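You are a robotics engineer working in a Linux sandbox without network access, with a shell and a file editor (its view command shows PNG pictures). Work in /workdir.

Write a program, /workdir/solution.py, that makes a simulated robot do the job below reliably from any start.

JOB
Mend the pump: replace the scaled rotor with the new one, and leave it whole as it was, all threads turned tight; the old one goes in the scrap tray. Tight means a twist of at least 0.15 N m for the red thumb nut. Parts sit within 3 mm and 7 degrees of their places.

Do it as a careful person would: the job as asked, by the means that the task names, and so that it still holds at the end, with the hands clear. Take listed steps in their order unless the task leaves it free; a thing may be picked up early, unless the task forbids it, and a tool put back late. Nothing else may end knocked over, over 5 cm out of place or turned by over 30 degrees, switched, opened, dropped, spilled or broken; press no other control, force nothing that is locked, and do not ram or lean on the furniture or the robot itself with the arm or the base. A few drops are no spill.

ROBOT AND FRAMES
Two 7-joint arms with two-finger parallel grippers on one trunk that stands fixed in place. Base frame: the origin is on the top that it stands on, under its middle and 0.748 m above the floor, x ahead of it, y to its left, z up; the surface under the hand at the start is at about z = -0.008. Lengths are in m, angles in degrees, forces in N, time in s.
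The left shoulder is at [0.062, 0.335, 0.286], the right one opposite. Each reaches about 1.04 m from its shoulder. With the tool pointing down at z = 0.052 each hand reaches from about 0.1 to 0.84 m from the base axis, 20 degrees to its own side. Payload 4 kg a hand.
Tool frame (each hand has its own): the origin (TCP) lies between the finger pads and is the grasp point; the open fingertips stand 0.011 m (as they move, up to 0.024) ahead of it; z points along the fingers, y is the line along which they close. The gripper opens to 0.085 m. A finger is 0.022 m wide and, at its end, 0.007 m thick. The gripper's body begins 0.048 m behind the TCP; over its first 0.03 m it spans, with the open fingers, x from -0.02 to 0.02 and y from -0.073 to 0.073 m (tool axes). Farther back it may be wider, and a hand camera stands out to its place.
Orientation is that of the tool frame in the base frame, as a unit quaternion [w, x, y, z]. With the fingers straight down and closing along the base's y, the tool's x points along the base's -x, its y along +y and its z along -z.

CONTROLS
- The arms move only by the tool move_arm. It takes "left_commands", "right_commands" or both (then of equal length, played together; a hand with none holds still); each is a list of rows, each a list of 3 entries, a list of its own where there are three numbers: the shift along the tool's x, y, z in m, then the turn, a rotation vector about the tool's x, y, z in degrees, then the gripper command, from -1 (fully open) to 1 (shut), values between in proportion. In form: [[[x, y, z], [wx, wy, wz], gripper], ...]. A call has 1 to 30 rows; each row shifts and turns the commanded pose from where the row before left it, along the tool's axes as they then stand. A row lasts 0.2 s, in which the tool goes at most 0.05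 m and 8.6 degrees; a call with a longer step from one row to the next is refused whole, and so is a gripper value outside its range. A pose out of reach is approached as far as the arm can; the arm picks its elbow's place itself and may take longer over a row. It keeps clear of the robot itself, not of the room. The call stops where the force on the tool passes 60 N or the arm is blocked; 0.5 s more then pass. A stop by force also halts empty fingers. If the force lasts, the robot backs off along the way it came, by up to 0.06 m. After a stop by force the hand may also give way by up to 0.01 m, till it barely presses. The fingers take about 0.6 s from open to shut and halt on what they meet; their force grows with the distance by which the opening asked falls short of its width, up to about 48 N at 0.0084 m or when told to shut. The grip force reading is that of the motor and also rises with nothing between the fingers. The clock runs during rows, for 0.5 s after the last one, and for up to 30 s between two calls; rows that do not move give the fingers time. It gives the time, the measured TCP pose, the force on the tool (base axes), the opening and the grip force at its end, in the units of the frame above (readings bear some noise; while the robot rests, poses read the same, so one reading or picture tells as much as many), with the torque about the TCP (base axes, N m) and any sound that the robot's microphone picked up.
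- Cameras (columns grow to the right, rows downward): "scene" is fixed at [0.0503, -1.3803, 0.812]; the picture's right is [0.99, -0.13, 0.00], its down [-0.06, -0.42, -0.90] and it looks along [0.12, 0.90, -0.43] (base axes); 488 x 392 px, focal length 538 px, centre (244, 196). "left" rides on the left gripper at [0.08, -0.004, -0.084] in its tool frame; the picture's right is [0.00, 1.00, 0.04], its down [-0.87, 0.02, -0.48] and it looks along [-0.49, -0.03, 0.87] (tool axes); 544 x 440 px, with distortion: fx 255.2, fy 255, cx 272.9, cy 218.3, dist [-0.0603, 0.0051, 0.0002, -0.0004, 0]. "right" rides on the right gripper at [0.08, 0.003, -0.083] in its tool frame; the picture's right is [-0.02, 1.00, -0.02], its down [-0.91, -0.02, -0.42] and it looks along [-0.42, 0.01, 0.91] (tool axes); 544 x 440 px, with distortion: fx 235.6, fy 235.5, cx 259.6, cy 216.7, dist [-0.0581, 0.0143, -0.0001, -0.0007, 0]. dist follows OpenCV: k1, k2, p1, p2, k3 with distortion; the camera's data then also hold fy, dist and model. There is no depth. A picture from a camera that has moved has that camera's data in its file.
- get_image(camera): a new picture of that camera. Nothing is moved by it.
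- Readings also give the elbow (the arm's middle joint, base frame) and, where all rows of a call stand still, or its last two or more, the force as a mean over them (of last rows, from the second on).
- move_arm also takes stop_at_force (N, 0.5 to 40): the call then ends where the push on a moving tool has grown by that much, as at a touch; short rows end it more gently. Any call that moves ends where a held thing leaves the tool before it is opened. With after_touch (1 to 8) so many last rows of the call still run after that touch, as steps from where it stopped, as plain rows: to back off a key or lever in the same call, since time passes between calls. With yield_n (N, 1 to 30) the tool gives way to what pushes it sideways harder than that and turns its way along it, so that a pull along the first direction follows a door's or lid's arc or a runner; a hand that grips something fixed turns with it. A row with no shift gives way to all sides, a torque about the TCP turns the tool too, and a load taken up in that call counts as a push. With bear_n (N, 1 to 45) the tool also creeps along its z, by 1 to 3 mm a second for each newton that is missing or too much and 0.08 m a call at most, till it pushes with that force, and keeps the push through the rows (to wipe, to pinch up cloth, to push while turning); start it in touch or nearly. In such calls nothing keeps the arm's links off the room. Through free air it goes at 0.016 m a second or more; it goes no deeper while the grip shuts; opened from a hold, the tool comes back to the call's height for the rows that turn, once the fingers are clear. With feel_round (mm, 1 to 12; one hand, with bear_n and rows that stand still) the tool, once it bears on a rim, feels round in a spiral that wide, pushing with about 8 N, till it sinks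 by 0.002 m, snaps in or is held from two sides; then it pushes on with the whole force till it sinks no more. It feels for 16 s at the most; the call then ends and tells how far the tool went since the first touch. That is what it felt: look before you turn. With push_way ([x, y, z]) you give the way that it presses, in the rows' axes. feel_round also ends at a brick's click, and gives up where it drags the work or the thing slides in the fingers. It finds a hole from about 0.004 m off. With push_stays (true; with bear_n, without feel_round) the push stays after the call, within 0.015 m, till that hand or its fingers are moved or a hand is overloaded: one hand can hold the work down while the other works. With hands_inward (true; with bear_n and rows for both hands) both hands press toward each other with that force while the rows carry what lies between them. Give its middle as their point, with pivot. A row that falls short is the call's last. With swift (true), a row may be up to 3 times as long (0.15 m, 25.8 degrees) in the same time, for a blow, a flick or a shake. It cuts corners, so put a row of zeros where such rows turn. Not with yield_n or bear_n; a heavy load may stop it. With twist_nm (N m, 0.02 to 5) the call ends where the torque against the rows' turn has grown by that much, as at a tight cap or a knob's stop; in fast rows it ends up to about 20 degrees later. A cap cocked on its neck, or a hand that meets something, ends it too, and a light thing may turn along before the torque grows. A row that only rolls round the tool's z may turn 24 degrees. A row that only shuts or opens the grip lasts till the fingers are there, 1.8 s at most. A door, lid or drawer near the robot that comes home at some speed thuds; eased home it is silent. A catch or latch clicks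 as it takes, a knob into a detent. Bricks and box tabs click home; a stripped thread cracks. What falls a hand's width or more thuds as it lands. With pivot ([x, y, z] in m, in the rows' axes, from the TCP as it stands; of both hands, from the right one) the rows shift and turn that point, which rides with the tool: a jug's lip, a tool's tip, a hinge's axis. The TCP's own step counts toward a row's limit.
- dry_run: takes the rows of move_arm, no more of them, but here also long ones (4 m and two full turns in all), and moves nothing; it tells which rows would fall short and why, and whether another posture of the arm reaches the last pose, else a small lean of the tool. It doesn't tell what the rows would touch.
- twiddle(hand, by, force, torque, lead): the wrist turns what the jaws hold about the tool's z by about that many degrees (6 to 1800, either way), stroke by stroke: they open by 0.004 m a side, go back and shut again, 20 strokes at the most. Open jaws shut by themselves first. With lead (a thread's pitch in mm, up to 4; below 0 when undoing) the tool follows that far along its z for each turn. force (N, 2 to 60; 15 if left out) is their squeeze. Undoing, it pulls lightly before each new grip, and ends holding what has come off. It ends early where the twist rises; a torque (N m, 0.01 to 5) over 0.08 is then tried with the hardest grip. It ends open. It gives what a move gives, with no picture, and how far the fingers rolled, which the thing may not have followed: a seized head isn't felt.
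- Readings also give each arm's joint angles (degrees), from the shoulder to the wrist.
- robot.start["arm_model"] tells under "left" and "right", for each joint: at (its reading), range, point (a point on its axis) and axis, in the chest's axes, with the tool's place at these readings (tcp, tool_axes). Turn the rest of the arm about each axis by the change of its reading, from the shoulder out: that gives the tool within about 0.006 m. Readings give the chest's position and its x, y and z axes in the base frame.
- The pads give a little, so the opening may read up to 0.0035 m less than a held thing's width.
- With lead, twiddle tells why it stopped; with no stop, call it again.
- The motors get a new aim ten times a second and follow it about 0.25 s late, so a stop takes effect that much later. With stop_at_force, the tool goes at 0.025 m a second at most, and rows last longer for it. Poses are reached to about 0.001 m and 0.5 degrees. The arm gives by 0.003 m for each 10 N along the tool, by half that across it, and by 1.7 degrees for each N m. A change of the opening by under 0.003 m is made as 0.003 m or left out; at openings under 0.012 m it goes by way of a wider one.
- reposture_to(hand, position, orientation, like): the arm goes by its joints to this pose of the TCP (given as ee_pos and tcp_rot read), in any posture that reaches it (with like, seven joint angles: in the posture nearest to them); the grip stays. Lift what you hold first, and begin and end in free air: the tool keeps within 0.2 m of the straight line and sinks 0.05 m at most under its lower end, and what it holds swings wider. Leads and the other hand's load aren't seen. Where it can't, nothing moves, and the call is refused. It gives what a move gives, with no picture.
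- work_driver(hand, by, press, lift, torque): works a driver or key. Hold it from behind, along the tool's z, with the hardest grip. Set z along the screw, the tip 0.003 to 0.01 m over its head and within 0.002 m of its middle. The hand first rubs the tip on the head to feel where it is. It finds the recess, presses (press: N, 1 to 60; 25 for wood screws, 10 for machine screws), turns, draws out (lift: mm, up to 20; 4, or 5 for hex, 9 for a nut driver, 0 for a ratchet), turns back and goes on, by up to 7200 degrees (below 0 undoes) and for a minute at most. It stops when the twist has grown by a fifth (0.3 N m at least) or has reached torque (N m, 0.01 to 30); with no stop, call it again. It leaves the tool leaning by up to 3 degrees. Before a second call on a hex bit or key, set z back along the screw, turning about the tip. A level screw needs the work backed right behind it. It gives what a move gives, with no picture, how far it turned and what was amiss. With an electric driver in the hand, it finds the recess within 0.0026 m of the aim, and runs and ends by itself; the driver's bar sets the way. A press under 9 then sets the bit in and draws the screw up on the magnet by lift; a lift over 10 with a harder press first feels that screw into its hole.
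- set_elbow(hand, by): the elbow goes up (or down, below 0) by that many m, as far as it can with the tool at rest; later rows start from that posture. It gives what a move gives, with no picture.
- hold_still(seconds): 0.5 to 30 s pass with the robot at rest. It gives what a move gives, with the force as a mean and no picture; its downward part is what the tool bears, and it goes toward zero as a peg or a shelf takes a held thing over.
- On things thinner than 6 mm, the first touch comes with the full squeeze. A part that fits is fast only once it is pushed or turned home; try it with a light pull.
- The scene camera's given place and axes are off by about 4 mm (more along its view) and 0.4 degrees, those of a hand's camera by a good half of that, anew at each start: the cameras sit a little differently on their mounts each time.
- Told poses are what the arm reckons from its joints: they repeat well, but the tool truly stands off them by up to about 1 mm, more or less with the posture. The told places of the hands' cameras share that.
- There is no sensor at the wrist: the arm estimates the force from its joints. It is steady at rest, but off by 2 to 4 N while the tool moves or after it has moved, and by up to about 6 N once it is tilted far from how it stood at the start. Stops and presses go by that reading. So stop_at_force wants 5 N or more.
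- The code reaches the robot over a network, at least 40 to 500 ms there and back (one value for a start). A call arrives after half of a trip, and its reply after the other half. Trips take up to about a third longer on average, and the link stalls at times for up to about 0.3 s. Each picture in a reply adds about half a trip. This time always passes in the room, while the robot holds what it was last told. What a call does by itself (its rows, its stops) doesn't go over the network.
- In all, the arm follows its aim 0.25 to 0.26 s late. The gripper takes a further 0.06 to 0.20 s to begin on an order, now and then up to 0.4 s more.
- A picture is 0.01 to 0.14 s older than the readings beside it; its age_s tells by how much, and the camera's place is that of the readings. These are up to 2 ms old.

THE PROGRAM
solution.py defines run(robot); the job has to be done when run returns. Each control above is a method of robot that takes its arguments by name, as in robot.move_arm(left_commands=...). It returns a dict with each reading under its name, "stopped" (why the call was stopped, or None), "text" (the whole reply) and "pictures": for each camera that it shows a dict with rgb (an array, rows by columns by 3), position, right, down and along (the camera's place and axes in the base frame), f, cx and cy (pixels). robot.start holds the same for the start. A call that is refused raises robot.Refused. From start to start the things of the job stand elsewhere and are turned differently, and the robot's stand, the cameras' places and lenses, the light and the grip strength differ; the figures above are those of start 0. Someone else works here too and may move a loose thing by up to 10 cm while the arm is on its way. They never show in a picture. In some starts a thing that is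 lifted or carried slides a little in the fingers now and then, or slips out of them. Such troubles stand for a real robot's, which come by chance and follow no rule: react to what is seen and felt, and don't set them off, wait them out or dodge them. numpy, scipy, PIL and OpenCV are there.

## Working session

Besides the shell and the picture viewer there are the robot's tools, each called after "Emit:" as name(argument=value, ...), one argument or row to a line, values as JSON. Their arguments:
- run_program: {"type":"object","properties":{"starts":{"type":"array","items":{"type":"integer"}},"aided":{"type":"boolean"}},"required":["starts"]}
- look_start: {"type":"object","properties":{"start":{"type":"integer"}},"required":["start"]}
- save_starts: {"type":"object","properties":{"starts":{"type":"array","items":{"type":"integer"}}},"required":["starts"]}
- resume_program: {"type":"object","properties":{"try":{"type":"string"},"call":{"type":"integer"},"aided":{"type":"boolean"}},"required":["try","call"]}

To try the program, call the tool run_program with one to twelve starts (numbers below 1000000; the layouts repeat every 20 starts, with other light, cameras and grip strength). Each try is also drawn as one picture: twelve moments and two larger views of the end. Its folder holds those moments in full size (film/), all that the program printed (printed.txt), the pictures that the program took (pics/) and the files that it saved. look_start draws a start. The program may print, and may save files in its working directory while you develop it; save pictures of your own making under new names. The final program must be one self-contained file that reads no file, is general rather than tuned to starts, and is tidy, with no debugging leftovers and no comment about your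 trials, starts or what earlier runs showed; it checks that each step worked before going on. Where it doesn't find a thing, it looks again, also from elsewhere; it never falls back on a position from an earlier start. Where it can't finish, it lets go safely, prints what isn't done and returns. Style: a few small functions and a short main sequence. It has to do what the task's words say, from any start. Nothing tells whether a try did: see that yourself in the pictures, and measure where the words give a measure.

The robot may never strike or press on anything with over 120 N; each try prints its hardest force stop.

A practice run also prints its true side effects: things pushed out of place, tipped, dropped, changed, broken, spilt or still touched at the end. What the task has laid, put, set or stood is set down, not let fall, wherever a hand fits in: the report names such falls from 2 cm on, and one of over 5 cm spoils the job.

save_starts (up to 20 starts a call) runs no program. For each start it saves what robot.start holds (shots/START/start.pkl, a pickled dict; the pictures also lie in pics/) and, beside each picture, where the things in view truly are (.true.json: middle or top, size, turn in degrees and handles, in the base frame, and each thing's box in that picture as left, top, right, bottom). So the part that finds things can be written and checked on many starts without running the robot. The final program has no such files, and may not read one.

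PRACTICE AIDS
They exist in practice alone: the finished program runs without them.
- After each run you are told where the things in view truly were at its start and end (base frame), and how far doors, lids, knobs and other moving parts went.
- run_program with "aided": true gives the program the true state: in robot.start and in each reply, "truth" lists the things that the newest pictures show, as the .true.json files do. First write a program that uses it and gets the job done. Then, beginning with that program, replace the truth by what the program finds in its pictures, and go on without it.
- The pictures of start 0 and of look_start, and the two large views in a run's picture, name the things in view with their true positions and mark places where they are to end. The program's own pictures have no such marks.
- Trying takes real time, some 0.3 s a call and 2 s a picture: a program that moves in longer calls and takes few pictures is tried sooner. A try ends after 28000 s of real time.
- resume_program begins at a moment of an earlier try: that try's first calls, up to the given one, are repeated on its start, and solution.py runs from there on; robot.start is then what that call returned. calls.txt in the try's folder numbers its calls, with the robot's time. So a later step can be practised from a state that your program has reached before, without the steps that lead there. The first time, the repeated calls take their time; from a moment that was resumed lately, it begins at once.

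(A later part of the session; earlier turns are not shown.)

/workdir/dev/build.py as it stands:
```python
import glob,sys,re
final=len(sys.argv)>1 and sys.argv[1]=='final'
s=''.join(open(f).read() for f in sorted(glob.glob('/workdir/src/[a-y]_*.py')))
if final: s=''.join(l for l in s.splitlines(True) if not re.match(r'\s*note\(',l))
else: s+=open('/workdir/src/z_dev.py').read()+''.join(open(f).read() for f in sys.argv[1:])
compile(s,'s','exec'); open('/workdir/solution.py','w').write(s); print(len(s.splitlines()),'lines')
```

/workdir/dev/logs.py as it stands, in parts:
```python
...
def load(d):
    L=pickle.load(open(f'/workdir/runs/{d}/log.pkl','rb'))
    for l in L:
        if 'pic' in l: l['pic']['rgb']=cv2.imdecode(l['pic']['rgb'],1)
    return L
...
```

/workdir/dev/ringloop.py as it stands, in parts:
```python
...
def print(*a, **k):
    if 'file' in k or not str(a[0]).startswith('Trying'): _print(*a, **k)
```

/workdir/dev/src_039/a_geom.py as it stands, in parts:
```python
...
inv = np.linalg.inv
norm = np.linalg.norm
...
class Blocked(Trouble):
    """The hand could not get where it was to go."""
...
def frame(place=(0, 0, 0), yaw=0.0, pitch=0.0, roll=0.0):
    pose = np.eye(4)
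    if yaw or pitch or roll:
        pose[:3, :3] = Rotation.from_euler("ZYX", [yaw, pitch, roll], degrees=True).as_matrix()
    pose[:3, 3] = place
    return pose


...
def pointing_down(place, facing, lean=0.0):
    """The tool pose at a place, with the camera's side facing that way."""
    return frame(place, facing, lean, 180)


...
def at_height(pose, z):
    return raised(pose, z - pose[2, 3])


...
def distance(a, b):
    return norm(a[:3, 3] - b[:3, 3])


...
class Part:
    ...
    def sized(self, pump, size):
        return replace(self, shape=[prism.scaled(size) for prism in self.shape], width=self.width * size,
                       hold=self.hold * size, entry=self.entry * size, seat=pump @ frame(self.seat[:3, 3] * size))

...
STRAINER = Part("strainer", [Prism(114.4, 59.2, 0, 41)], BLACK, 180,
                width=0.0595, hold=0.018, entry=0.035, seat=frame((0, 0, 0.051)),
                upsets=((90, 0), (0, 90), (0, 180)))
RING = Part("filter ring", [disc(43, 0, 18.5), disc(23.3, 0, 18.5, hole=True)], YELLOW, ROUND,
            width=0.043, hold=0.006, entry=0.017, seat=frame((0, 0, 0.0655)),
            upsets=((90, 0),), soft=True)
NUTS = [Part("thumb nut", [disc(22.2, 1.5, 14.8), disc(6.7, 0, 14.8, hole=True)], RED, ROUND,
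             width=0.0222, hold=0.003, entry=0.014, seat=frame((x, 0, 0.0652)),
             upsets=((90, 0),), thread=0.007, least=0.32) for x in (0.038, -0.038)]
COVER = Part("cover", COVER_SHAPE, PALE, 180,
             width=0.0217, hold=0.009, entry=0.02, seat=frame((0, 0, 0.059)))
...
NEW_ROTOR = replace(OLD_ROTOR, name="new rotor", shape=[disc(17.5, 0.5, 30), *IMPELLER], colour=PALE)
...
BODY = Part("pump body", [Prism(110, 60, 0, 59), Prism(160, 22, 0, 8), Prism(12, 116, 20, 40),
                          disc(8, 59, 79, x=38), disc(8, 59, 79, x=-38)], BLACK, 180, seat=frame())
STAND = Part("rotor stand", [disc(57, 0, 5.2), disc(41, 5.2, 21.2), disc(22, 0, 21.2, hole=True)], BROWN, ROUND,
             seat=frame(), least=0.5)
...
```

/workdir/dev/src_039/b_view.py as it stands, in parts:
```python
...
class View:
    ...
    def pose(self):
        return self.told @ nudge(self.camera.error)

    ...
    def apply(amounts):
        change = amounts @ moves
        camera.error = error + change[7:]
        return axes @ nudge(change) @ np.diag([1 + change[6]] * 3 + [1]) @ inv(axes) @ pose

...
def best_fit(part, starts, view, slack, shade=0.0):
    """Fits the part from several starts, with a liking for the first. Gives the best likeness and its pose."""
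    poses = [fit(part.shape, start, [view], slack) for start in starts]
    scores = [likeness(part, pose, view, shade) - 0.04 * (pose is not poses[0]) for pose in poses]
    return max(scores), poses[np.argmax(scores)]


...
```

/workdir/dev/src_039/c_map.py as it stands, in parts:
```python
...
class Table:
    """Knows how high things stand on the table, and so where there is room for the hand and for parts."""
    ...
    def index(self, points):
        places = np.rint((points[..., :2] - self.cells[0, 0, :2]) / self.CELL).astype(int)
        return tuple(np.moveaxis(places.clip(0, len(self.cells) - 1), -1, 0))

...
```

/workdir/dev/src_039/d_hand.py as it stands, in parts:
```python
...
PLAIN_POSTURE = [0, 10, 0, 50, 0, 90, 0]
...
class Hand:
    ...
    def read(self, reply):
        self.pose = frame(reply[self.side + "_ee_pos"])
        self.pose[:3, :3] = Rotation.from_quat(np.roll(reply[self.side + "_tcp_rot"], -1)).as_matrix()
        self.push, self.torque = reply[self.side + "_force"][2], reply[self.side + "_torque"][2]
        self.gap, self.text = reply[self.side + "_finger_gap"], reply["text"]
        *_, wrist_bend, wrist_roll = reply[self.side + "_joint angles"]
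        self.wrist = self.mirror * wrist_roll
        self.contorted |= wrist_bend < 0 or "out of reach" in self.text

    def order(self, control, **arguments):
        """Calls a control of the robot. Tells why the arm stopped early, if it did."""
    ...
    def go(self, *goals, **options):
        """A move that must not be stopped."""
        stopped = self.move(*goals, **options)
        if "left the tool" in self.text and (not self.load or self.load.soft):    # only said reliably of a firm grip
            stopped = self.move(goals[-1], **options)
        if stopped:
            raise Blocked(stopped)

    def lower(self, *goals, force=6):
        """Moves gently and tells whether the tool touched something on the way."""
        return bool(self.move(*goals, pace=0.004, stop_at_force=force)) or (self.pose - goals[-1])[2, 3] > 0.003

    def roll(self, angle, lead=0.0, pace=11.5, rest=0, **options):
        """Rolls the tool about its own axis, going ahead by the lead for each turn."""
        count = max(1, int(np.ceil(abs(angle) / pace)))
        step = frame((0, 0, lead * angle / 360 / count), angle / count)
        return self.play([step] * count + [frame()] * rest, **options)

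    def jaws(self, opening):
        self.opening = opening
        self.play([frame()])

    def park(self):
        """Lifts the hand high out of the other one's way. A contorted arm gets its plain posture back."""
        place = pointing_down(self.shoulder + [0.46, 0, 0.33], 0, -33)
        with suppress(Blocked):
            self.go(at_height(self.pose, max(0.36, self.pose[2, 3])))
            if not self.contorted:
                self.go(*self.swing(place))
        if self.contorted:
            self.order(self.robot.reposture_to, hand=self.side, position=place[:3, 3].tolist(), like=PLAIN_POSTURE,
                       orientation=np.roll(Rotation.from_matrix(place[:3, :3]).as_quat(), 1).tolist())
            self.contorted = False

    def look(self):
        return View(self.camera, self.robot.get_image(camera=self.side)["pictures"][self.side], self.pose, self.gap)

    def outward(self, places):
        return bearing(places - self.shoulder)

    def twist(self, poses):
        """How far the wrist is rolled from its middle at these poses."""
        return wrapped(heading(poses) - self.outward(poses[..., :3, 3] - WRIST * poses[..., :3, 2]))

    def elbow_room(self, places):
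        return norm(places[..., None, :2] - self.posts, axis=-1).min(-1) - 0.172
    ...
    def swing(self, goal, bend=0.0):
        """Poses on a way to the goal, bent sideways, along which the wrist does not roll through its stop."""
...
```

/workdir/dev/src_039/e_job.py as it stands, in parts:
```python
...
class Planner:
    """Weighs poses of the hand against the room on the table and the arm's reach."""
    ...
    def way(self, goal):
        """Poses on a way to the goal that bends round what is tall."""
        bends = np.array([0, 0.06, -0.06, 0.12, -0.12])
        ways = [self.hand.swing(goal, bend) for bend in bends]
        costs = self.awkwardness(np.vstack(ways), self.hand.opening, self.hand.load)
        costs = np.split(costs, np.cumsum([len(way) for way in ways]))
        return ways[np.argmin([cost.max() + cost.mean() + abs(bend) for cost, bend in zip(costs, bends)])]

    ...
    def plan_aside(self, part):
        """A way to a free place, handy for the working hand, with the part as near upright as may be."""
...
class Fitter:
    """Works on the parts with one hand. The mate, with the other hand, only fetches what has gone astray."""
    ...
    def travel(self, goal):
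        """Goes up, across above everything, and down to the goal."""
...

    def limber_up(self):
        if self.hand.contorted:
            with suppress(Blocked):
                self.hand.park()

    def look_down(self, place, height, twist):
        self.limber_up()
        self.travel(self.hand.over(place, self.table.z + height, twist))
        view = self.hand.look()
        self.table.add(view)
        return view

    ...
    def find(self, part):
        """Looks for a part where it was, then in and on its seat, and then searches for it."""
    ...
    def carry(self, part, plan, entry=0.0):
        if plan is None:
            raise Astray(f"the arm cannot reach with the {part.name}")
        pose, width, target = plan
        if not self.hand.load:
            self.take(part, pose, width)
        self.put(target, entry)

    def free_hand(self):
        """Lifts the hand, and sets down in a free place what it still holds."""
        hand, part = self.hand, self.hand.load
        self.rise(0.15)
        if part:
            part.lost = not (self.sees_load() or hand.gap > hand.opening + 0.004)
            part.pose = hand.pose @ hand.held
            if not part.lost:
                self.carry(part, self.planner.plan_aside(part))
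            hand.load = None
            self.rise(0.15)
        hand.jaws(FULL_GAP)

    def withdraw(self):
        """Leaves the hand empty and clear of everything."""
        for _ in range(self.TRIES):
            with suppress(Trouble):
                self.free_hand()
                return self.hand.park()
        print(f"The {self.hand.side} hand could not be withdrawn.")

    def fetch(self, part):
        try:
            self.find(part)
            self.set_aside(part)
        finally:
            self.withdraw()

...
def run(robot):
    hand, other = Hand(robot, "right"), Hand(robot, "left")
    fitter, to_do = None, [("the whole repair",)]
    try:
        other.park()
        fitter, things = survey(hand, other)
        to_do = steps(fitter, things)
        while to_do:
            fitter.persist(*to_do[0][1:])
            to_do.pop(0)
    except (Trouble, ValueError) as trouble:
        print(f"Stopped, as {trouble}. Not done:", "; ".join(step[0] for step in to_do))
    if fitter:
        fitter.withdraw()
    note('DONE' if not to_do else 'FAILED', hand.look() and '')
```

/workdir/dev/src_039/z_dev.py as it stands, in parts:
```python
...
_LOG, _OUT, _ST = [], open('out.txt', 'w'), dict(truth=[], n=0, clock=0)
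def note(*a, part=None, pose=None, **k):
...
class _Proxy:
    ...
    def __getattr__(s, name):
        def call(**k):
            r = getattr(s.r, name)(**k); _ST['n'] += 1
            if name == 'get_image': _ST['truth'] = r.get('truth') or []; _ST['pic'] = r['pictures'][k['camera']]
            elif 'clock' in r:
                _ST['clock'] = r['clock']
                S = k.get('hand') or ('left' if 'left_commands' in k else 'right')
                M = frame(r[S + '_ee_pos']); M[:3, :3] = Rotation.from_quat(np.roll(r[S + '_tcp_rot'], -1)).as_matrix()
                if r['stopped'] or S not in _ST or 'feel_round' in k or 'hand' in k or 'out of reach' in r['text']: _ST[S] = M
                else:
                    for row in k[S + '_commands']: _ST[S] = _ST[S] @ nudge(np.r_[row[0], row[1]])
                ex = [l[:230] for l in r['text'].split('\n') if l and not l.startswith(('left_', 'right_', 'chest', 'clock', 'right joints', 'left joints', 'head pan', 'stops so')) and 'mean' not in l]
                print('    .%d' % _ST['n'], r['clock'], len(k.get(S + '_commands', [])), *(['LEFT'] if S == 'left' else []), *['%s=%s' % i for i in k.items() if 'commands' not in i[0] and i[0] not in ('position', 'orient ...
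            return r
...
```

```bash
cd /workdir && python - <<'E'
def sub(p,old,new,n=1):
    s=open(p).read(); assert s.count(old)==n,(old,s.count(old)); open(p,'w').write(s.replace(old,new))
d,e='src/d_hand.py','src/e_job.py'
sub(d,'''        *_, wrist_bend, wrist_roll = reply[self.side + "_joint angles"]
        self.wrist = self.mirror * wrist_roll
''','''        shoulder_turn, _, arm_roll, _, _, wrist_bend, wrist_roll = reply[self.side + "_joint angles"]
        self.wrist, self.wound = self.mirror * wrist_roll, abs(shoulder_turn) > 108 or abs(arm_roll) > 115
''')
sub(d,'''            raise Blocked(stopped)
''','''            raise Blocked(f"a move was cut short ({stopped})")
''')
sub(d,'''    def look(self):
''','''    def limber_up(self):
        """Takes the plain posture again if the arm is contorted, or wound so far round that it may meet a stop."""
        self.contorted |= self.wound
        if self.contorted:
            with suppress(Blocked):
                self.park()

    def look(self):
''')
sub(e,'''    def limber_up(self):
        if self.hand.contorted:
            with suppress(Blocked):
                self.hand.park()

''','')
sub(e,'''        self.limber_up()
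        self.travel(self.hand.over''','''        self.hand.limber_up()
        self.travel(self.hand.over''')
sub(e,'''        self.limber_up()
''','''        hand.limber_up()
''')
sub(e,'''    def free_hand(self):
''','''    def unload(self, part):
        """Sets the load down in a free place. If the arm is blocked, the next try has another place and posture."""
        try:
            self.carry(part, self.planner.plan_aside(part))
        except Blocked:
            self.planner.shunned.append(self.goal)
            self.hand.limber_up()
            raise

    def let_go(self, part):
        """Sets the load down on whatever lies right below it."""
        hand = self.hand
        hand.lower(at_height(hand.pose, self.table.z + 0.02))
        part.pose, hand.load = hand.pose @ hand.held, None
        hand.jaws(hand.gap + 0.016)

    def free_hand(self):
''')
sub(e,'''            if not part.lost:
                self.carry(part, self.planner.plan_aside(part))
''','''            if not part.lost:
                self.unload(part)
''')
sub(e,'''        for _ in range(self.TRIES):
            with suppress(Trouble):
                self.free_hand()
''','''        for attempt in range(self.TRIES):
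            with suppress(Trouble):
                if self.hand.load and attempt > self.TRIES / 2:
                    self.let_go(self.hand.load)
                self.free_hand()
''')
sub(e,'''        other.park()
''','''        other.park()
        hand.limber_up()
''')
E
sed -n 1,45p src/e_job.py; grep -n "limber_up" src/*.py
```

```text
# ---------------------------------------------------------------- getting to know the pump

LOOKOUTS = [(0.5, -0.02, 115), (0.25, -0.08, 105), (0.28, 0.1, 125), (0.3, 0.15, 30), (0.45, 0.0, -60),
            (0.55, -0.2, 30), (0.25, -0.2, 0), (0.3, -0.3, -100), (0.5, -0.3, -60)]    # x, y and the wrist's twist


def touch_top(hand, top, facing):
    """Feels by how much a surface lies above where it was seen. Also gives a view from close by."""
    hand.opening = 0.02
    touch = raised(pointing_down(top, facing), fingertip(hand.opening))
    hand.go(*hand.swing(raised(touch, 0.045)), raised(touch, 0.02))
    view = hand.look()
    if not hand.lower(raised(touch, -0.02)):
        raise Trouble("the pump was not felt where it was seen")
    rise = hand.pose[2, 3] - touch[2, 3]
    hand.go(raised(touch, 0.04))
    return rise, view


def measure_pump(hand, top, views):
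    """Looks at the strainer from all sides and touches its top, which also trues up the camera.

    Gives the pose of the pump's foot and the pump's size against the nominal one.
    """
    mount = 0.0015, 0.0015, 0.004, 0.3, 0.3, 0.3
    for height, twist in ((0.23, 120), (0.23, 0), (0.23, -120), (0.08, -90), (0.08, 0), (0.08, 90)):
        hand.go(*hand.swing(hand.over(top[:3, 3], top[2, 3] + height, twist)))
        views.append(hand.look())
    top = fit(HOOD.shape, top, views[-6:], (0.01, 0.01, 0.01, 0, 0, 5, 0.02), (10, 6, 4, 2, 1.5), mount)
    facing = hand.outward(top[:3, 3]) + wrapped(heading(top) - hand.outward(top[:3, 3]), 180)
    rise, close = touch_top(hand, top[:3, 3], facing)
    hand.camera.error, near = np.zeros(6), [*views[-6:], close]
    top = fit(HOOD.shape, raised(top, rise), near, (0.003, 0.003, 0.0001, 0, 0, 2, 0.02), (12, 8, 5, 3, 2, 1.5), mount)
    note('pump', top[:3, 3], norm(top[:, 0]), rise, hand.camera.error, np.median([likeness(HOOD, top, view) for view in near]))
    if np.median([likeness(HOOD, top, view) for view in near]) < 1.2 * HOOD.least:
        raise Trouble("the views of the pump do not agree")
    foot = carried(top, [0, 0, HOOD.shape[0].bottom - STRAINER.seat[2, 3]])
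    return frame(foot, facing + wrapped(heading(top) - facing, 180)), norm(top[:, 0])


def find_pump(hand):
    """Looks over the table from one place after another. Gives the pump's pose, its size, and all the views."""
    views = []
src/d_hand.py:105:    def limber_up(self):
src/e_job.py:219:        self.hand.limber_up()
src/e_job.py:288:        hand.limber_up()
src/e_job.py:385:            self.hand.limber_up()
src/e_job.py:604:        hand.limber_up()
```

```bash
cd /workdir && cat > dev/stuck.py <<'E'

def _run(robot):
    hand, other = Hand(robot, "right"), Hand(robot, "left")
    pump, size = frame((0.329, 0.065, -0.006), 87), 0.965
    body, strainer, ring, n1, n2, cover, new = (part.sized(pump, size) for part in (BODY, STRAINER, RING, *NUTS, COVER, NEW_ROTOR))
    body.pose = body.seat
    for part, x, y, yaw in ((strainer, .224, .141, -138), (ring, .254, -.04, 0), (n1, .329, -.072, 0), (n2, .313, .2, 0), (cover, .419, .17, -48)):
        part.pose = frame((x, y, -0.006), yaw)
    table = Table(pump[2, 3], [*hand.posts, hand.shoulder[:2]], [body, strainer, ring, n1, n2, cover, new], STAND.sized(pump, size))
    x, y = table.cells[..., 0], table.cells[..., 1]
    table.votes[:, (x > 0.1) & ((x < 0.49) | (y > 0.2) & (x < 0.7)) & (y > -0.2) & (y < 0.5) & (np.hypot(x - .286, y - .289) > .04)] = 9
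    other.opening = 0.008
    other.look()
    t = [t for t in _ST['truth'] if t['name'] == 'new rotor'][0]; print(t)
    view = other.look()
    starts = [frame(t['centre'], yaw) @ frame(pitch=p) @ frame(-new.centre) for yaw in range(0, 360, 10) for p in (t['tilt'],)]
    score, new.pose = best_fit(new, starts, view, (0.002, 0.002, 0.002, 2, 2, 4, 0), 0.8); print(score)
    other.load, other.held = new, inv(other.pose) @ new.pose
    mate = Fitter(Planner(other, hand, table, pump))
    #HOOK
    with suppress(Blocked):
        other.go(frame((-0.01, -0.03, 0)) @ other.pose)
    print('contorted', other.contorted)
    mate.withdraw()
    print('load', other.load and other.load.name)
E
sed 's/#HOOK/mate.planner.plan_aside = lambda part: None/' dev/stuck.py > dev/stuck2.py
python - <<'E'
s=open('/workdir/dev/stuck.py').read().replace('#HOOK','''real, calls = mate.planner.plan_aside, []
    def first_bad(part):
        calls.append(1)
        return real(part) if len(calls) > 1 else (inv(other.held), other.gap, at_height(frame((0.02, -0.08, 0)) @ part.pose, real(part)[2][2, 3]))
    mate.planner.plan_aside = first_bad''')
open('/workdir/dev/stuck1.py','w').write(s)
E
python dev/build.py dev/stuck1.py
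```

```text
1430 lines
```

Emit:
resume_program(
  try="039_start122",
  call=428,
  aided=true,
)

```text
start 122: the program ran to its end; ended at 857 s after 27 calls; force stops 0; side effects: pump rotor is still touched; picture: runs/045_start122/film.png
truly, at the start (base frame, m): new rotor middle [0.277, 0.37, 0.019], turned 5.0 degrees; pump strainer middle [0.329, 0.065, 0.063], turned -93.0 degrees; scrap tray top [0.326, -0.281, -0.002], turned -96.0 degrees; pump leaflet middle [0.571, -0.055, 0.119], turned -104.0 degrees; scrap tray middle [0.326, -0.281, 0.006], turned -96.0 degrees; rotor stand middle [0.286, 0.289, 0.005], turned -160.0 degrees; black stand middle [0.481, -0.412, 0.005], turned -152.0 degrees
truly, at the end (base frame, m): new rotor middle [0.359, 0.021, 0.133], turned -44.0 degrees; pump cover middle [0.419, 0.17, 0.005], turned -48.0 degrees; filter ring middle [0.254, -0.04, 0.003], turned -138.0 degrees; red thumb nut middle [0.329, -0.072, 0.001], turned 140.0 degrees; red thumb nut middle [0.313, 0.2, 0.001], turned -26.0 degrees; pump strainer middle [0.224, 0.141, 0.014], turned -138.0 degrees; scaled rotor middle [0.327, -0.28, 0.023], turned -140.0 degrees; scrap tray top [0.326, -0.281, -0.002], turned -96.0 degrees; pump leaflet middle [0.571, -0.055, 0.119], turned -104.0 degrees; rotor stand middle [0.286, 0.289, 0.005], turned -160.0 degrees; scrap tray middle [0.326, -0.281, 0.006], turned -96.0 degrees
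{'name': 'new rotor', 'centre': [0.383, 0.032, 0.128], 'size': [0.034, 0.034, 0.05], 'yaw': -33.0, 'tilt': 75, 'foot_top_z': [0.099, 0.158]}
0.06432651180746954
contorted True
The left hand could not be withdrawn.
load new rotor
```

```bash
cd /workdir && cut -c1-250 runs/045_start122/out.txt | sed 's/lag \[[^]]*\] //; s/ tz [^ ]*//' | head -45; python dev/build.py dev/stuck2.py
```

```text
    .3 820.6 3 LEFT [0.3919 0.038  0.1446] f [ 0.7 -0.7  0.4] gap 0.0184 q [ 175  -61   92  102   62   82 -138] !! left hand out of reach, approached as far as the arm can: row 1 (row 1: joint 1 at its end (1 is at the shoulde
#4 hold new rotor 0.11 [-0.  -0.1 -0.3] 74.5 ERR [-1.   0.1  0.6] yaw 22 tilt 75
#4 plan new rotor [(15.9, 75, 18, 75)] 
    .5 822.4 12 LEFT [0.3904 0.0378 0.1443] f [ 0.7 -0.8  1. ] gap 0.0184 q [ 175  -61   92  103   62   82 -139] !! left hand out of reach, approached as far as the arm can: row 1 (row 1: joint 1 at its end (1 is at the should
    .6 824.6 8 LEFT [0.3897 0.0383 0.3605] f [-0.1 -1.   0.8] gap 0.0184 q [ 175  -43   86   77   43  102 -123]
#7 hold new rotor 0.1 [-0.   0.  -0.3] 74.4 ERR [-0.1  0.2  0.8] yaw 22 tilt 75
#7 plan new rotor [(15.8, 75, 18, 75)] 
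    .8 826.9 21 LEFT [0.384  0.0334 0.3483] f [-0.1  0.7 -0.1] gap 0.0184 q [ 175  -42   88   80   42   99 -116] !! left hand out of reach, approached as far as the arm can: row 2 (row 2: joint 1 at its end (1 is at the should
    .9 828.9 3 LEFT [0.3838 0.0332 0.3606] f [ 0.1 -0.7  0.1] gap 0.0184 q [ 176  -37   94   78   37   97 -111]
#10 hold new rotor 0.08 [-0.   0.   0.3] 74.7 ERR [-0.8  0.3  0.5] yaw 22 tilt 75
#10 plan new rotor [(16.1, 75, 18, 75)] 
    .11 832.9 14 LEFT [0.37   0.0275 0.3415] f [ 0.   0.1 -0.8] gap 0.0184 q [ 175  -34   98   82   34   91 -107] !! left hand out of reach, approached as far as the arm can: row 2 (row 2: joint 1 at its end (1 is at the should
    .12 835.0 3 LEFT [0.3694 0.0269 0.3605] f [ 0.7  0.4 -0.3] gap 0.0184 q [ 176  -34   96   79   34   94 -108]
#13 hold new rotor 0.06 [-0.   0.  -0.1] 74.4 ERR [-0.6  0.3  0.5] yaw 21 tilt 74
#13 plan new rotor [(15.9, 75, 18, 75)] 
    .14 837.8 20 LEFT [0.3709 0.0273 0.3599] f [ 0.6  0.8 -0.6] gap 0.0184 q [ 175  -34   97   80   33   94 -106] !! left hand out of reach, approached as far as the arm can: row 1 (row 1: joint 1 at its end (1 is at the should
    .15 839.1 3 LEFT [0.3708 0.0272 0.3596] f [ 0.3  0.8 -1. ] gap 0.0184 q [ 175  -34   97   80   33   94 -106]
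#16 hold new rotor 0.06 [-0.1 -0.1  0.1] 74.3 ERR [-0.4  0.8  0.4] yaw 22 tilt 74
#16 plan new rotor [(16.0, 75, 18, 75)] 
    .17 841.0 14 LEFT [0.3673 0.024  0.3535] f [ 0.6  0.3 -0.4] gap 0.0184 q [ 175  -34   96   81   34   92 -106] !! left hand out of reach, approached as far as the arm can: row 1 (row 1: joint 1 at its end (1 is at the should
    .18 842.3 3 LEFT [0.3676 0.0241 0.3605] f [-0.2  1.4 -0.5] gap 0.0184 q [ 175  -35   94   80   35   94 -108]
    .19 849.2 30 LEFT stop_at_force=6 [0.3678 0.0242 0.2406] f [ 0.2  0.4 -0.7] gap 0.0184 q [ 175  -41   99   97   42   77 -114]
    .20 852.7 30 LEFT stop_at_force=6 [0.3687 0.0256 0.1894] f [0.5 0.7 0.6] gap 0.0184 q [ 176  -56   89  102   57   82 -128] !! left hand out of reach, approached as far as the arm can: row 14 (row 14: joint 1 at its end (1 
    .21 854.9 30 LEFT stop_at_force=6 [0.3689 0.027  0.1654] f [0.5 0.5 0.6] gap 0.0184 q [ 175  -55   93  105   58   77 -128] !! left hand out of reach, approached as far as the arm can: row 7 (row 7: joint 1 at its end (1 is
    .22 856.5 30 LEFT stop_at_force=6 [0.3694 0.0283 0.1495] f [0.5 0.1 0.7] gap 0.0184 q [ 175  -58   92  107   61   77 -130] !! left hand out of reach, approached as far as the arm can: row 5 (row 5: joint 1 at its end (1 is
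#22 END clock 856.5 cpu 4 pics 7 
1426 lines
```

Emit:
resume_program(
  try="039_start122",
  call=428,
  aided=true,
)

```text
start 122: the program ran to its end; ended at 831 s after 11 calls; force stops 0; side effects: pump rotor is still touched; picture: runs/046_start122/film.png
truly, at the start (base frame, m): new rotor middle [0.277, 0.37, 0.019], turned 5.0 degrees; pump strainer middle [0.329, 0.065, 0.063], turned -93.0 degrees; scrap tray top [0.326, -0.281, -0.002], turned -96.0 degrees; pump leaflet middle [0.571, -0.055, 0.119], turned -104.0 degrees; scrap tray middle [0.326, -0.281, 0.006], turned -96.0 degrees; rotor stand middle [0.286, 0.289, 0.005], turned -160.0 degrees; black stand middle [0.481, -0.412, 0.005], turned -152.0 degrees
truly, at the end (base frame, m): new rotor middle [0.384, 0.033, 0.046], turned -33.0 degrees; pump cover middle [0.419, 0.17, 0.005], turned -48.0 degrees; filter ring middle [0.254, -0.04, 0.003], turned -138.0 degrees; red thumb nut middle [0.329, -0.072, 0.001], turned 140.0 degrees; red thumb nut middle [0.313, 0.2, 0.001], turned -26.0 degrees; pump strainer middle [0.224, 0.141, 0.014], turned -138.0 degrees; scaled rotor middle [0.327, -0.28, 0.023], turned -140.0 degrees; scrap tray top [0.326, -0.281, -0.002], turned -96.0 degrees; pump leaflet middle [0.571, -0.055, 0.119], turned -104.0 degrees; rotor stand middle [0.286, 0.289, 0.005], turned -160.0 degrees; scrap tray middle [0.326, -0.281, 0.006], turned -96.0 degrees
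{'name': 'new rotor', 'centre': [0.383, 0.032, 0.128], 'size': [0.034, 0.034, 0.05], 'yaw': -33.0, 'tilt': 75, 'foot_top_z': [0.099, 0.158]}
0.06740563690686488
contorted True
The left hand could not be withdrawn.
load new rotor
```

```bash
cd /workdir && cut -c1-290 runs/046_start122/out.txt | sed 's/lag \[[^]]*\] //; s/ tz [^ ]*//' | head -30; cp dev/final_039.py solution.py
```

```text
    .3 820.5 3 LEFT [0.3919 0.038  0.1446] f [ 0.3 -0.2  0.7] gap 0.0184 q [ 175  -61   92  102   62   82 -138] !! left hand out of reach, approached as far as the arm can: row 1 (row 1: joint 1 at its end (1 is at the shoulder); short by 0.029 m and 0.0 degrees)
#4 hold new rotor 0.1 [ 0.  -0.  -0.3] 74.4 ERR [-1.   0.1  0.7] yaw 22 tilt 75
#5 hold new rotor 0.1 [-0.  0. -0.] 74.5 ERR [-1.   0.1  0.7] yaw 22 tilt 75
#6 hold new rotor 0.1 [-0.  0.  0.] 74.5 ERR [-1.   0.1  0.6] yaw 22 tilt 75
#7 hold new rotor 0.1 [-0.  0.  0.] 74.5 ERR [-1.   0.1  0.6] yaw 22 tilt 75
#8 hold new rotor 0.09 [-0. -0.  0.] 74.5 ERR [-1.1  0.1  0.6] yaw 21 tilt 75
    .9 825.3 30 LEFT stop_at_force=6 [0.392  0.0396 0.121 ] f [ 0.7  0.7 -0.4] gap 0.0184 q [ 175  -65   92  105   66   81 -141] !! left hand out of reach, approached as far as the arm can: row 7 (row 7: joint 1 at its end (1 is at the shoulder); short by 0.004 m and 
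    .10 827.4 29 LEFT stop_at_force=6 [0.3929 0.0407 0.0974] f [ 0.5  2.2 -1.1] gap 0.0184 q [ 175  -72   89  107   72   85 -145] !! left hand out of reach, approached as far as the arm can: row 7 (row 7: joint 1 at its end (1 is at the shoulder); short by 0.005 m a
    .11 830.5 23 LEFT stop_at_force=6 [0.3933 0.0417 0.0629] f [1.3 0.9 2.7] gap 0.0184 q [ 176  -75   92  108   76   83 -146] !! left hand out of reach, approached as far as the arm can: row 10 (row 10: joint 1 at its end (1 is at the shoulder); short by 0.004 m and
#11 END clock 830.5 cpu 2 pics 7 
```

```bash
cd /workdir && python - <<'E'
def sub(p,old,new,n=1):
    s=open(p).read(); assert s.count(old)==n,(old,s.count(old)); open(p,'w').write(s.replace(old,new))
d='src/d_hand.py'
sub(d,'''            if not self.contorted:
                self.go(*self.swing(place))
        if self.contorted:
''','''            with suppress(Blocked):
                self.straighten(place)
            self.go(*self.swing(place))
        self.straighten(place)

    def straighten(self, place):
        """Takes a contorted arm to the place in its plain posture. From afar the robot may refuse that."""
        if self.contorted:
''')
sub('src/z_dev.py','''            r = getattr(s.r, name)(**k); _ST['n'] += 1
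''','''            try: r = getattr(s.r, name)(**k); _ST['n'] += 1
            except s.Refused as e: note('REFUSED', name, str(e)[:300]); raise
''')
E
python dev/build.py dev/stuck1.py
```

```text
1436 lines
```

Emit:
resume_program(
  try="039_start122",
  call=428,
  aided=true,
)

```text
start 122: the program ran to its end; ended at 906 s after 38 calls; force stops 0; side effects: none; picture: runs/047_start122/film.png
truly, at the start (base frame, m): new rotor middle [0.277, 0.37, 0.019], turned 5.0 degrees; pump strainer middle [0.329, 0.065, 0.063], turned -93.0 degrees; scrap tray top [0.326, -0.281, -0.002], turned -96.0 degrees; pump leaflet middle [0.571, -0.055, 0.119], turned -104.0 degrees; scrap tray middle [0.326, -0.281, 0.006], turned -96.0 degrees; rotor stand middle [0.286, 0.289, 0.005], turned -160.0 degrees; black stand middle [0.481, -0.412, 0.005], turned -152.0 degrees
truly, at the end (base frame, m): new rotor middle [0.521, 0.324, 0.009], turned -66.0 degrees; pump cover middle [0.419, 0.17, 0.005], turned -48.0 degrees; filter ring middle [0.254, -0.04, 0.003], turned -138.0 degrees; red thumb nut middle [0.329, -0.072, 0.001], turned 140.0 degrees; red thumb nut middle [0.313, 0.2, 0.001], turned -26.0 degrees; pump strainer middle [0.224, 0.141, 0.014], turned -138.0 degrees; scaled rotor middle [0.327, -0.28, 0.023], turned -140.0 degrees; scrap tray top [0.326, -0.281, -0.002], turned -96.0 degrees
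{'name': 'new rotor', 'centre': [0.383, 0.032, 0.128], 'size': [0.034, 0.034, 0.05], 'yaw': -33.0, 'tilt': 75, 'foot_top_z': [0.099, 0.158]}
0.06740563690686488
contorted True
load None
```

```bash
cd /workdir && cut -c1-290 runs/047_start122/out.txt | sed 's/lag \[[^]]*\] //; s/ tz [^ ]*//' | head -45; cp dev/final_039.py solution.py
```

```text
    .3 820.5 3 LEFT [0.3919 0.038  0.1446] f [ 0.5 -0.1  0.7] gap 0.0184 q [ 175  -61   92  102   62   82 -138] !! left hand out of reach, approached as far as the arm can: row 1 (row 1: joint 1 at its end (1 is at the shoulder); short by 0.029 m and 0.0 degrees)
#4 hold new rotor 0.1 [-0.  -0.  -0.3] 74.4 ERR [-1.   0.1  0.7] yaw 22 tilt 75
#4 plan new rotor [(15.9, 75, 18, 75)] 
    .5 822.3 12 LEFT [0.3909 0.0379 0.1445] f [0.9 0.  0.7] gap 0.0184 q [ 175  -61   92  103   62   82 -139] !! left hand out of reach, approached as far as the arm can: row 1 (row 1: joint 1 at its end (1 is at the shoulder); short by 0.036 m and 0.0 degrees)
    .6 824.6 8 LEFT [0.3894 0.0385 0.3608] f [0.  0.1 0.9] gap 0.0184 q [ 175  -43   86   77   43  102 -123]
#6 REFUSED reposture_to it found no way there; nothing moved 
    .7 828.3 14 LEFT [0.5235 0.3273 0.6156] f [ 1.8 -0.9  0.6] gap 0.0184 q [124 -25  68  55  51 102 -27]
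    .8 836.4 0 LEFT hand=left like=[0, 10, 0, 50, 0, 90, 0] [0.5247 0.3274 0.6152] f [ 2.3 -1.5 -0.7] gap 0.0184 q [138  -4 136  54   4  90  -1]
#9 hold new rotor 0.03 [-0.2  0.1  0.2] 107.4 ERR [-0.2  0.2 -0.3] yaw -10 tilt 108
#9 plan new rotor [(19.2, 75, 18, 75)] 
    .10 842.9 23 LEFT [0.4035 0.0052 0.1942] f [ 0.6 -0.6 -0.6] gap 0.0184 q [175 -56  92  97  57  79  -6] !! left hand out of reach, approached as far as the arm can: row 19 (row 19: joint 1 at its end (1 is at the shoulder); short by 0.03 m and 5.0 degrees)
    .11 844.6 7 LEFT [0.4051 0.006  0.3301] f [-0.8 -0.3  0.2] gap 0.0184 q [176 -43  91  80  43  91   6] !! left hand out of reach, approached as far as the arm can: row 5 (row 5: joint 1 at its end (1 is at the shoulder); short by 0.031 m and 0.0 degrees)
#11 REFUSED reposture_to it found no way there; nothing moved 
#12 hold new rotor 0.09 [ 0.1 -0.   0.6] 79.9 ERR [ 1.  -0.1  0.4] yaw 26 tilt 80
#12 plan new rotor [(16.2, 75, 18, 75)] 
    .13 846.7 8 LEFT [0.4089 0.0044 0.3077] f [-0.2  0.2  0.8] gap 0.0184 q [176 -43  94  83  43  87   8] !! left hand out of reach, approached as far as the arm can: row 1 (row 1: joint 1 at its end (1 is at the shoulder); short by 0.013 m and 1.0 degrees)
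    .14 847.6 4 LEFT [0.4098 0.0052 0.3256] f [ 1.2  0.2 -0.2] gap 0.0184 q [175 -42  93  81  42  89   9] !! left hand out of reach, approached as far as the arm can: row 1 (row 1: joint 1 at its end (1 is at the shoulder); short by 0.008 m and 0.0 degrees)
#14 REFUSED reposture_to it found no way there; nothing moved 
#15 hold new rotor 0.08 [-0.1 -0.1 -0.3] 80.6 ERR [1.  0.2 0. ] yaw 27 tilt 81
#15 plan new rotor [(16.4, 75, 18, 75)] 
    .16 850.1 13 LEFT [0.4045 0.0018 0.3164] f [ 0.4  1.4 -1.6] gap 0.0184 q [176 -42  94  83  42  87   4] !! left hand out of reach, approached as far as the arm can: row 1 (row 1: joint 1 at its end (1 is at the shoulder); short by 0.013 m and 4.0 degrees)
    .17 851.2 4 LEFT [0.4046 0.0029 0.3413] f [ 0.5  0.5 -1.4] gap 0.0184 q [175 -40  93  79  40  90   5] !! left hand out of reach, approached as far as the arm can: row 2 (row 2: joint 1 at its end (1 is at the shoulder); short by 0.019 m and 0.0 degrees)
#17 REFUSED reposture_to it found no way there; nothing moved 
#18 hold new rotor 0.1 [-0.1 -0.  -0.1] 81.2 ERR [ 1.  -0.1 -0.3] yaw 27 tilt 81
#18 plan new rotor [(16.4, 75, 18, 75)] 
    .19 853.1 12 LEFT [0.4036 0.0017 0.3377] f [ 0.4 -0.5  0.2] gap 0.0184 q [176 -39  96  80  38  88   6] !! left hand out of reach, approached as far as the arm can: row 1 (row 1: joint 1 at its end (1 is at the shoulder); short by 0.022 m and 6.0 degrees)
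    .20 854.6 3 LEFT [0.4041 0.0033 0.3601] f [-1.1  0.8 -0.1] gap 0.0184 q [175 -37  96  77  36  90   7]
#20 REFUSED reposture_to it found no way there; nothing moved 
    .21 858.3 14 LEFT [0.5248 0.3229 0.6187] f [ 2.5 -1.3 -0.4] gap 0.0184 q [119 -15  87  54  30  94 -16]
#21 REFUSED reposture_to it found no way there; nothing moved 
    .22 865.2 30 LEFT stop_at_force=6 [0.5259 0.3224 0.4989] f [1.9 0.2 0.8] gap 0.0184 q [ 95 -18  68  84  31  72 -24]
    .23 872.0 30 LEFT stop_at_force=6 [0.5263 0.3222 0.3803] f [ 1.9 -1.1  0.5] gap 0.0184 q [ 94 -19  72 105  36  52 -32]
    .24 878.6 30 LEFT stop_at_force=6 [0.5258 0.3219 0.2604] f [ 2.  -1.2  0.4] gap 0.0184 q [114 -16 102 122  46  28 -42]
    .25 885.5 30 LEFT stop_at_force=6 [0.5272 0.3219 0.1415] f [ 1.5 -1.4  0.2] gap 0.0184 q [ 142  -28  133  132  109   21 -103]
    .26 892.0 30 LEFT stop_at_force=6 [0.5272 0.3216 0.0346] f [ 1.6 -0.2  0.4] gap 0.0184 q [ 144  -53  132  136  136   46 -122] !! stopped in row 29 (left hand): the force on the tool changed by as much as was asked; the commanded pose now lies on the row's line, a
    .27 893.1 1 LEFT [0.5272 0.3216 0.0345] f [ 1.8 -0.1  0.4] gap 0.034 q [ 144  -53  132  136  136   46 -122]
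    .28 895.4 8 LEFT [0.527  0.3219 0.1442] f [ 2.2 -0.5 -1. ] gap 0.034 q [ 142  -27  133  132  108   21 -102]
    .29 896.9 1 LEFT [0.5268 0.3219 0.1438] f [ 2.3 -0.5 -0.9] gap 0.0852 q [ 142  -28  132  132  108   21 -102]
    .30 899.8 8 LEFT [0.5256 0.3222 0.3603] f [ 1.9 -2.   0. ] gap 0.0852 q [ 97 -20  75 108  39  50 -35]
    .31 904.9 0 LEFT hand=left like=[0, 10, 0, 50, 0, 90, 0] [0.525  0.3274 0.6151] f [ 2.  -2.1  0.7] gap 0.0852 q [ 4  4  4 53  0 90  0]
    .32 906.2 3 LEFT [0.5249 0.3267 0.6159] f [ 1.2 -1.3  0.5] gap 0.0852 q [ 4  4  4 53 -1 90  0]
#32 END clock 906.2 cpu 4 pics 7 
```

```bash
cd /workdir && cat > /tmp/fk.py <<'E'
import pickle,numpy as np
from scipy.spatial.transform import Rotation as R
np.set_printoptions(suppress=True,precision=3,linewidth=200)
s=pickle.load(open('shots/2/start.pkl','rb')); m=s['arm_model']['left']; ch=np.array(s['chest position'])
def fk(q):
    P=np.array(m['point']+[m['tcp']],float); A=np.array(m['axis'],float)
    for j in range(7):
        r=R.from_rotvec(A[j]*np.radians(q[j]-m['at'][j])); P[j+1:]=r.apply(P[j+1:]-P[j])+P[j]; A[j:]=r.apply(A[j:])
    return P+ch
goal=np.array([4,4,4,53,0,90,0.])
for name,q in (('refused',[175,-43,86,77,43,102,-123]),('other',[124,-25,68,55,51,102,-27]),('refused',[119,-15,87,54,30,94,-16]),('ok',[97,-20,75,108,39,50,-35]),('?',[124,-6,115,54,9,90,-4]),('?',[138,-4,136,54,4,90,-1])):
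    q=np.array(q,float); T=np.array([fk(q+(goal-q)*t)[-1] for t in np.linspace(0,1,21)])
    L=T[0]+(T[-1]-T[0])*np.linspace(0,1,21)[:,None]
    print(name,T[0],T[10],'off',np.linalg.norm(T-L,axis=1).max().round(3),'sink',(min(T[0,2],T[-1,2])-T[:,2].min()).round(3))
E
python /tmp/fk.py
cat > dev/unwind.py <<'E'

def _run(robot):
    hand = Hand(robot, "left")
    place = pointing_down(hand.shoulder + [0.46, 0, 0.33], 0, -33)
    for like in ([0, 10, 0, 50, 0, 90, 0], [124, -6, 115, 54, 9, 90, -4]) * 3 + ([4, 4, 4, 53, 0, 90, 0],):
        with suppress(Blocked):
            hand.order(robot.reposture_to, hand="left", position=place[:3, 3].tolist(), like=like, orientation=np.roll(Rotation.from_matrix(place[:3, :3]).as_quat(), 1).tolist())
E
python dev/build.py dev/unwind.py
```

```text
refused [0.391 0.04  0.359] [0.409 0.242 0.615] off 0.148 sink 0.0
other [0.522 0.323 0.618] [0.442 0.32  0.686] off 0.106 sink 0.0
refused [0.525 0.317 0.618] [0.477 0.315 0.669] off 0.07 sink 0.0
ok [0.526 0.322 0.361] [0.515 0.358 0.545] off 0.068 sink 0.0
? [0.524 0.321 0.62 ] [0.504 0.318 0.649] off 0.037 sink 0.0
? [0.522 0.331 0.618] [0.508 0.324 0.645] off 0.031 sink 0.0
1414 lines
```

Emit:
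resume_program(
  try="039_start122",
  call=414,
)

```text
start 122: the program ran to its end; ended at 832 s after 7 calls; force stops 0; side effects: none; picture: runs/048_start122/film.png
truly, at the start (base frame, m): new rotor middle [0.277, 0.37, 0.019], turned 5.0 degrees; pump strainer middle [0.329, 0.065, 0.063], turned -93.0 degrees; scrap tray top [0.326, -0.281, -0.002], turned -96.0 degrees; pump leaflet middle [0.571, -0.055, 0.119], turned -104.0 degrees; scrap tray middle [0.326, -0.281, 0.006], turned -96.0 degrees; rotor stand middle [0.286, 0.289, 0.005], turned -160.0 degrees; black stand middle [0.481, -0.412, 0.005], turned -152.0 degrees
truly, at the end (base frame, m): new rotor middle [0.315, 0.411, 0.009], turned -30.0 degrees; pump cover middle [0.419, 0.17, 0.005], turned -48.0 degrees; filter ring middle [0.254, -0.04, 0.003], turned -138.0 degrees; red thumb nut middle [0.329, -0.072, 0.001], turned 140.0 degrees; red thumb nut middle [0.313, 0.2, 0.001], turned -26.0 degrees; pump strainer middle [0.224, 0.141, 0.014], turned -138.0 degrees; scaled rotor middle [0.327, -0.28, 0.023], turned -140.0 degrees; scrap tray top [0.326, -0.281, -0.002], turned -96.0 degrees
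```

```bash
cd /workdir && cut -c1-290 runs/048_start122/out.txt | sed 's/lag \[[^]]*\] //; s/ tz [^ ]*//' | head -45; cp dev/final_039.py solution.py
```

```text
    .1 799.0 0 LEFT hand=left like=[0, 10, 0, 50, 0, 90, 0] [0.5246 0.3269 0.6152] f [ 2.  -1.7  0.5] gap 0.0852 q [ 3  4  3 53  0 90  0]
    .2 806.0 0 LEFT hand=left like=[124, -6, 115, 54, 9, 90, -4] [0.525  0.3266 0.6155] f [ 1.6 -1.4  0.3] gap 0.0852 q [-37   7 -47  53  10  89  -6]
    .3 809.7 0 LEFT hand=left like=[0, 10, 0, 50, 0, 90, 0] [0.5247 0.3277 0.6156] f [ 1.6 -1.7 -0.2] gap 0.0852 q [-4  5 -6 53  1 90 -1]
    .4 816.6 0 LEFT hand=left like=[124, -6, 115, 54, 9, 90, -4] [0.5247 0.3277 0.6154] f [ 1.9 -1.5  0.9] gap 0.0852 q [-36   7 -46  52  10  90  -6]
    .5 820.2 0 LEFT hand=left like=[0, 10, 0, 50, 0, 90, 0] [0.5251 0.3279 0.6152] f [ 2.3 -1.3  0.5] gap 0.0852 q [-5  5 -6 52  1 90 -1]
    .6 826.4 0 LEFT hand=left like=[124, -6, 115, 54, 9, 90, -4] [0.5241 0.3275 0.6156] f [ 1.8 -0.8  0.5] gap 0.0852 q [117  -7 107  55  11  89  -5]
    .7 832.4 0 LEFT hand=left like=[4, 4, 4, 53, 0, 90, 0] [0.5242 0.3275 0.6153] f [ 2.1 -2.5  0.1] gap 0.0852 q [10  4 12 54 -1 89  0]
#7 END clock 832.4 cpu 0 pics 0 
```

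```bash
cd /workdir && python - <<'E'
p='src/d_hand.py'; s=open(p).read()
a=s.index('    def park(self'); b=s.index('    def limber_up(self')
s=s[:a]+'''    def park(self):
        """Lifts the hand high out of the other one's way. A contorted arm gets its plain posture back."""
        place = pointing_down(self.shoulder + [0.46, 0, 0.33], 0, -33)
        with suppress(Blocked):
            self.go(at_height(self.pose, max(0.36, self.pose[2, 3])))
        self.straighten(place)
        with suppress(Blocked):
            self.go(*self.swing(place))
        self.straighten(place)
        if distance(self.pose, place) > 0.1:
            raise Blocked(f"the {self.side} hand could not be parked")

    def straighten(self, place):
        """Takes a contorted arm to the place in its plain posture, which the robot does not find every time."""
        quaternion = np.roll(Rotation.from_matrix(place[:3, :3]).as_quat(), 1)
        for _ in range(4):
            with suppress(Blocked):
                if self.contorted:
                    self.order(self.robot.reposture_to, hand=self.side, position=place[:3, 3].tolist(),
                               orientation=quaternion.tolist(), like=PLAIN_POSTURE)
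                    self.contorted = self.wound

'''+s[b:]
old='''        self.wrist, self.wound = self.mirror * wrist_roll, abs(shoulder_turn) > 108 or abs(arm_roll) > 115
'''
assert old in s
s=s.replace(old,'''        self.wrist = self.mirror * wrist_roll
        self.wound = abs(shoulder_turn) > 108 or abs(arm_roll) > 115 or wrist_bend < 0
''')
open(p,'w').write(s)
E
cat > dev/fetch.py <<'E'

def steps(fitter, things):
    strainer, ring, *nuts, cover, old, new, tray = things
    def fetched(part):
        fitter.hand.park(); fitter.mate.fetch(part); fitter.find(part)
    return [("fetch", fetched, new), ("aside", fitter.set_aside, new)]
_run0 = _run
def _run(robot):
    hand = Hand(robot, "right")
    for _ in range(6):
        with suppress(robot.Refused):
            r = robot.reposture_to(hand="right", position=[0.42, -0.25, 0.36], orientation=[0, 1, 0, 0], like=[-125, -25, -95, 90, -30, 80, 30])
            robot.start = {**robot.start, **r}
            if abs(r["right_joint angles"][0]) > 108: break
    print(robot.start["left_joint angles"], robot.start["right_joint angles"])
    _run0(robot)
E
python dev/build.py dev/stuck1.py
```

```text
1442 lines
```

Emit:
resume_program(
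  try="039_start122",
  call=428,
  aided=true,
)

```text
start 122: the program ran to its end; ended at 894 s after 53 calls; force stops 0; side effects: none; picture: runs/049_start122/film.png
truly, at the start (base frame, m): new rotor middle [0.277, 0.37, 0.019], turned 5.0 degrees; pump strainer middle [0.329, 0.065, 0.063], turned -93.0 degrees; scrap tray top [0.326, -0.281, -0.002], turned -96.0 degrees; pump leaflet middle [0.571, -0.055, 0.119], turned -104.0 degrees; scrap tray middle [0.326, -0.281, 0.006], turned -96.0 degrees; rotor stand middle [0.286, 0.289, 0.005], turned -160.0 degrees; black stand middle [0.481, -0.412, 0.005], turned -152.0 degrees
truly, at the end (base frame, m): new rotor middle [0.284, -0.118, 0.009], turned -86.0 degrees; pump cover middle [0.419, 0.17, 0.005], turned -48.0 degrees; filter ring middle [0.254, -0.04, 0.003], turned -138.0 degrees; red thumb nut middle [0.329, -0.072, 0.001], turned 140.0 degrees; red thumb nut middle [0.313, 0.2, 0.001], turned -26.0 degrees; pump strainer middle [0.224, 0.141, 0.014], turned -138.0 degrees; scaled rotor middle [0.327, -0.28, 0.023], turned -140.0 degrees; scrap tray top [0.326, -0.281, -0.002], turned -96.0 degrees
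{'name': 'new rotor', 'centre': [0.383, 0.032, 0.128], 'size': [0.034, 0.034, 0.05], 'yaw': -33.0, 'tilt': 75, 'foot_top_z': [0.099, 0.158]}
0.06432651180746954
contorted True
load None
```

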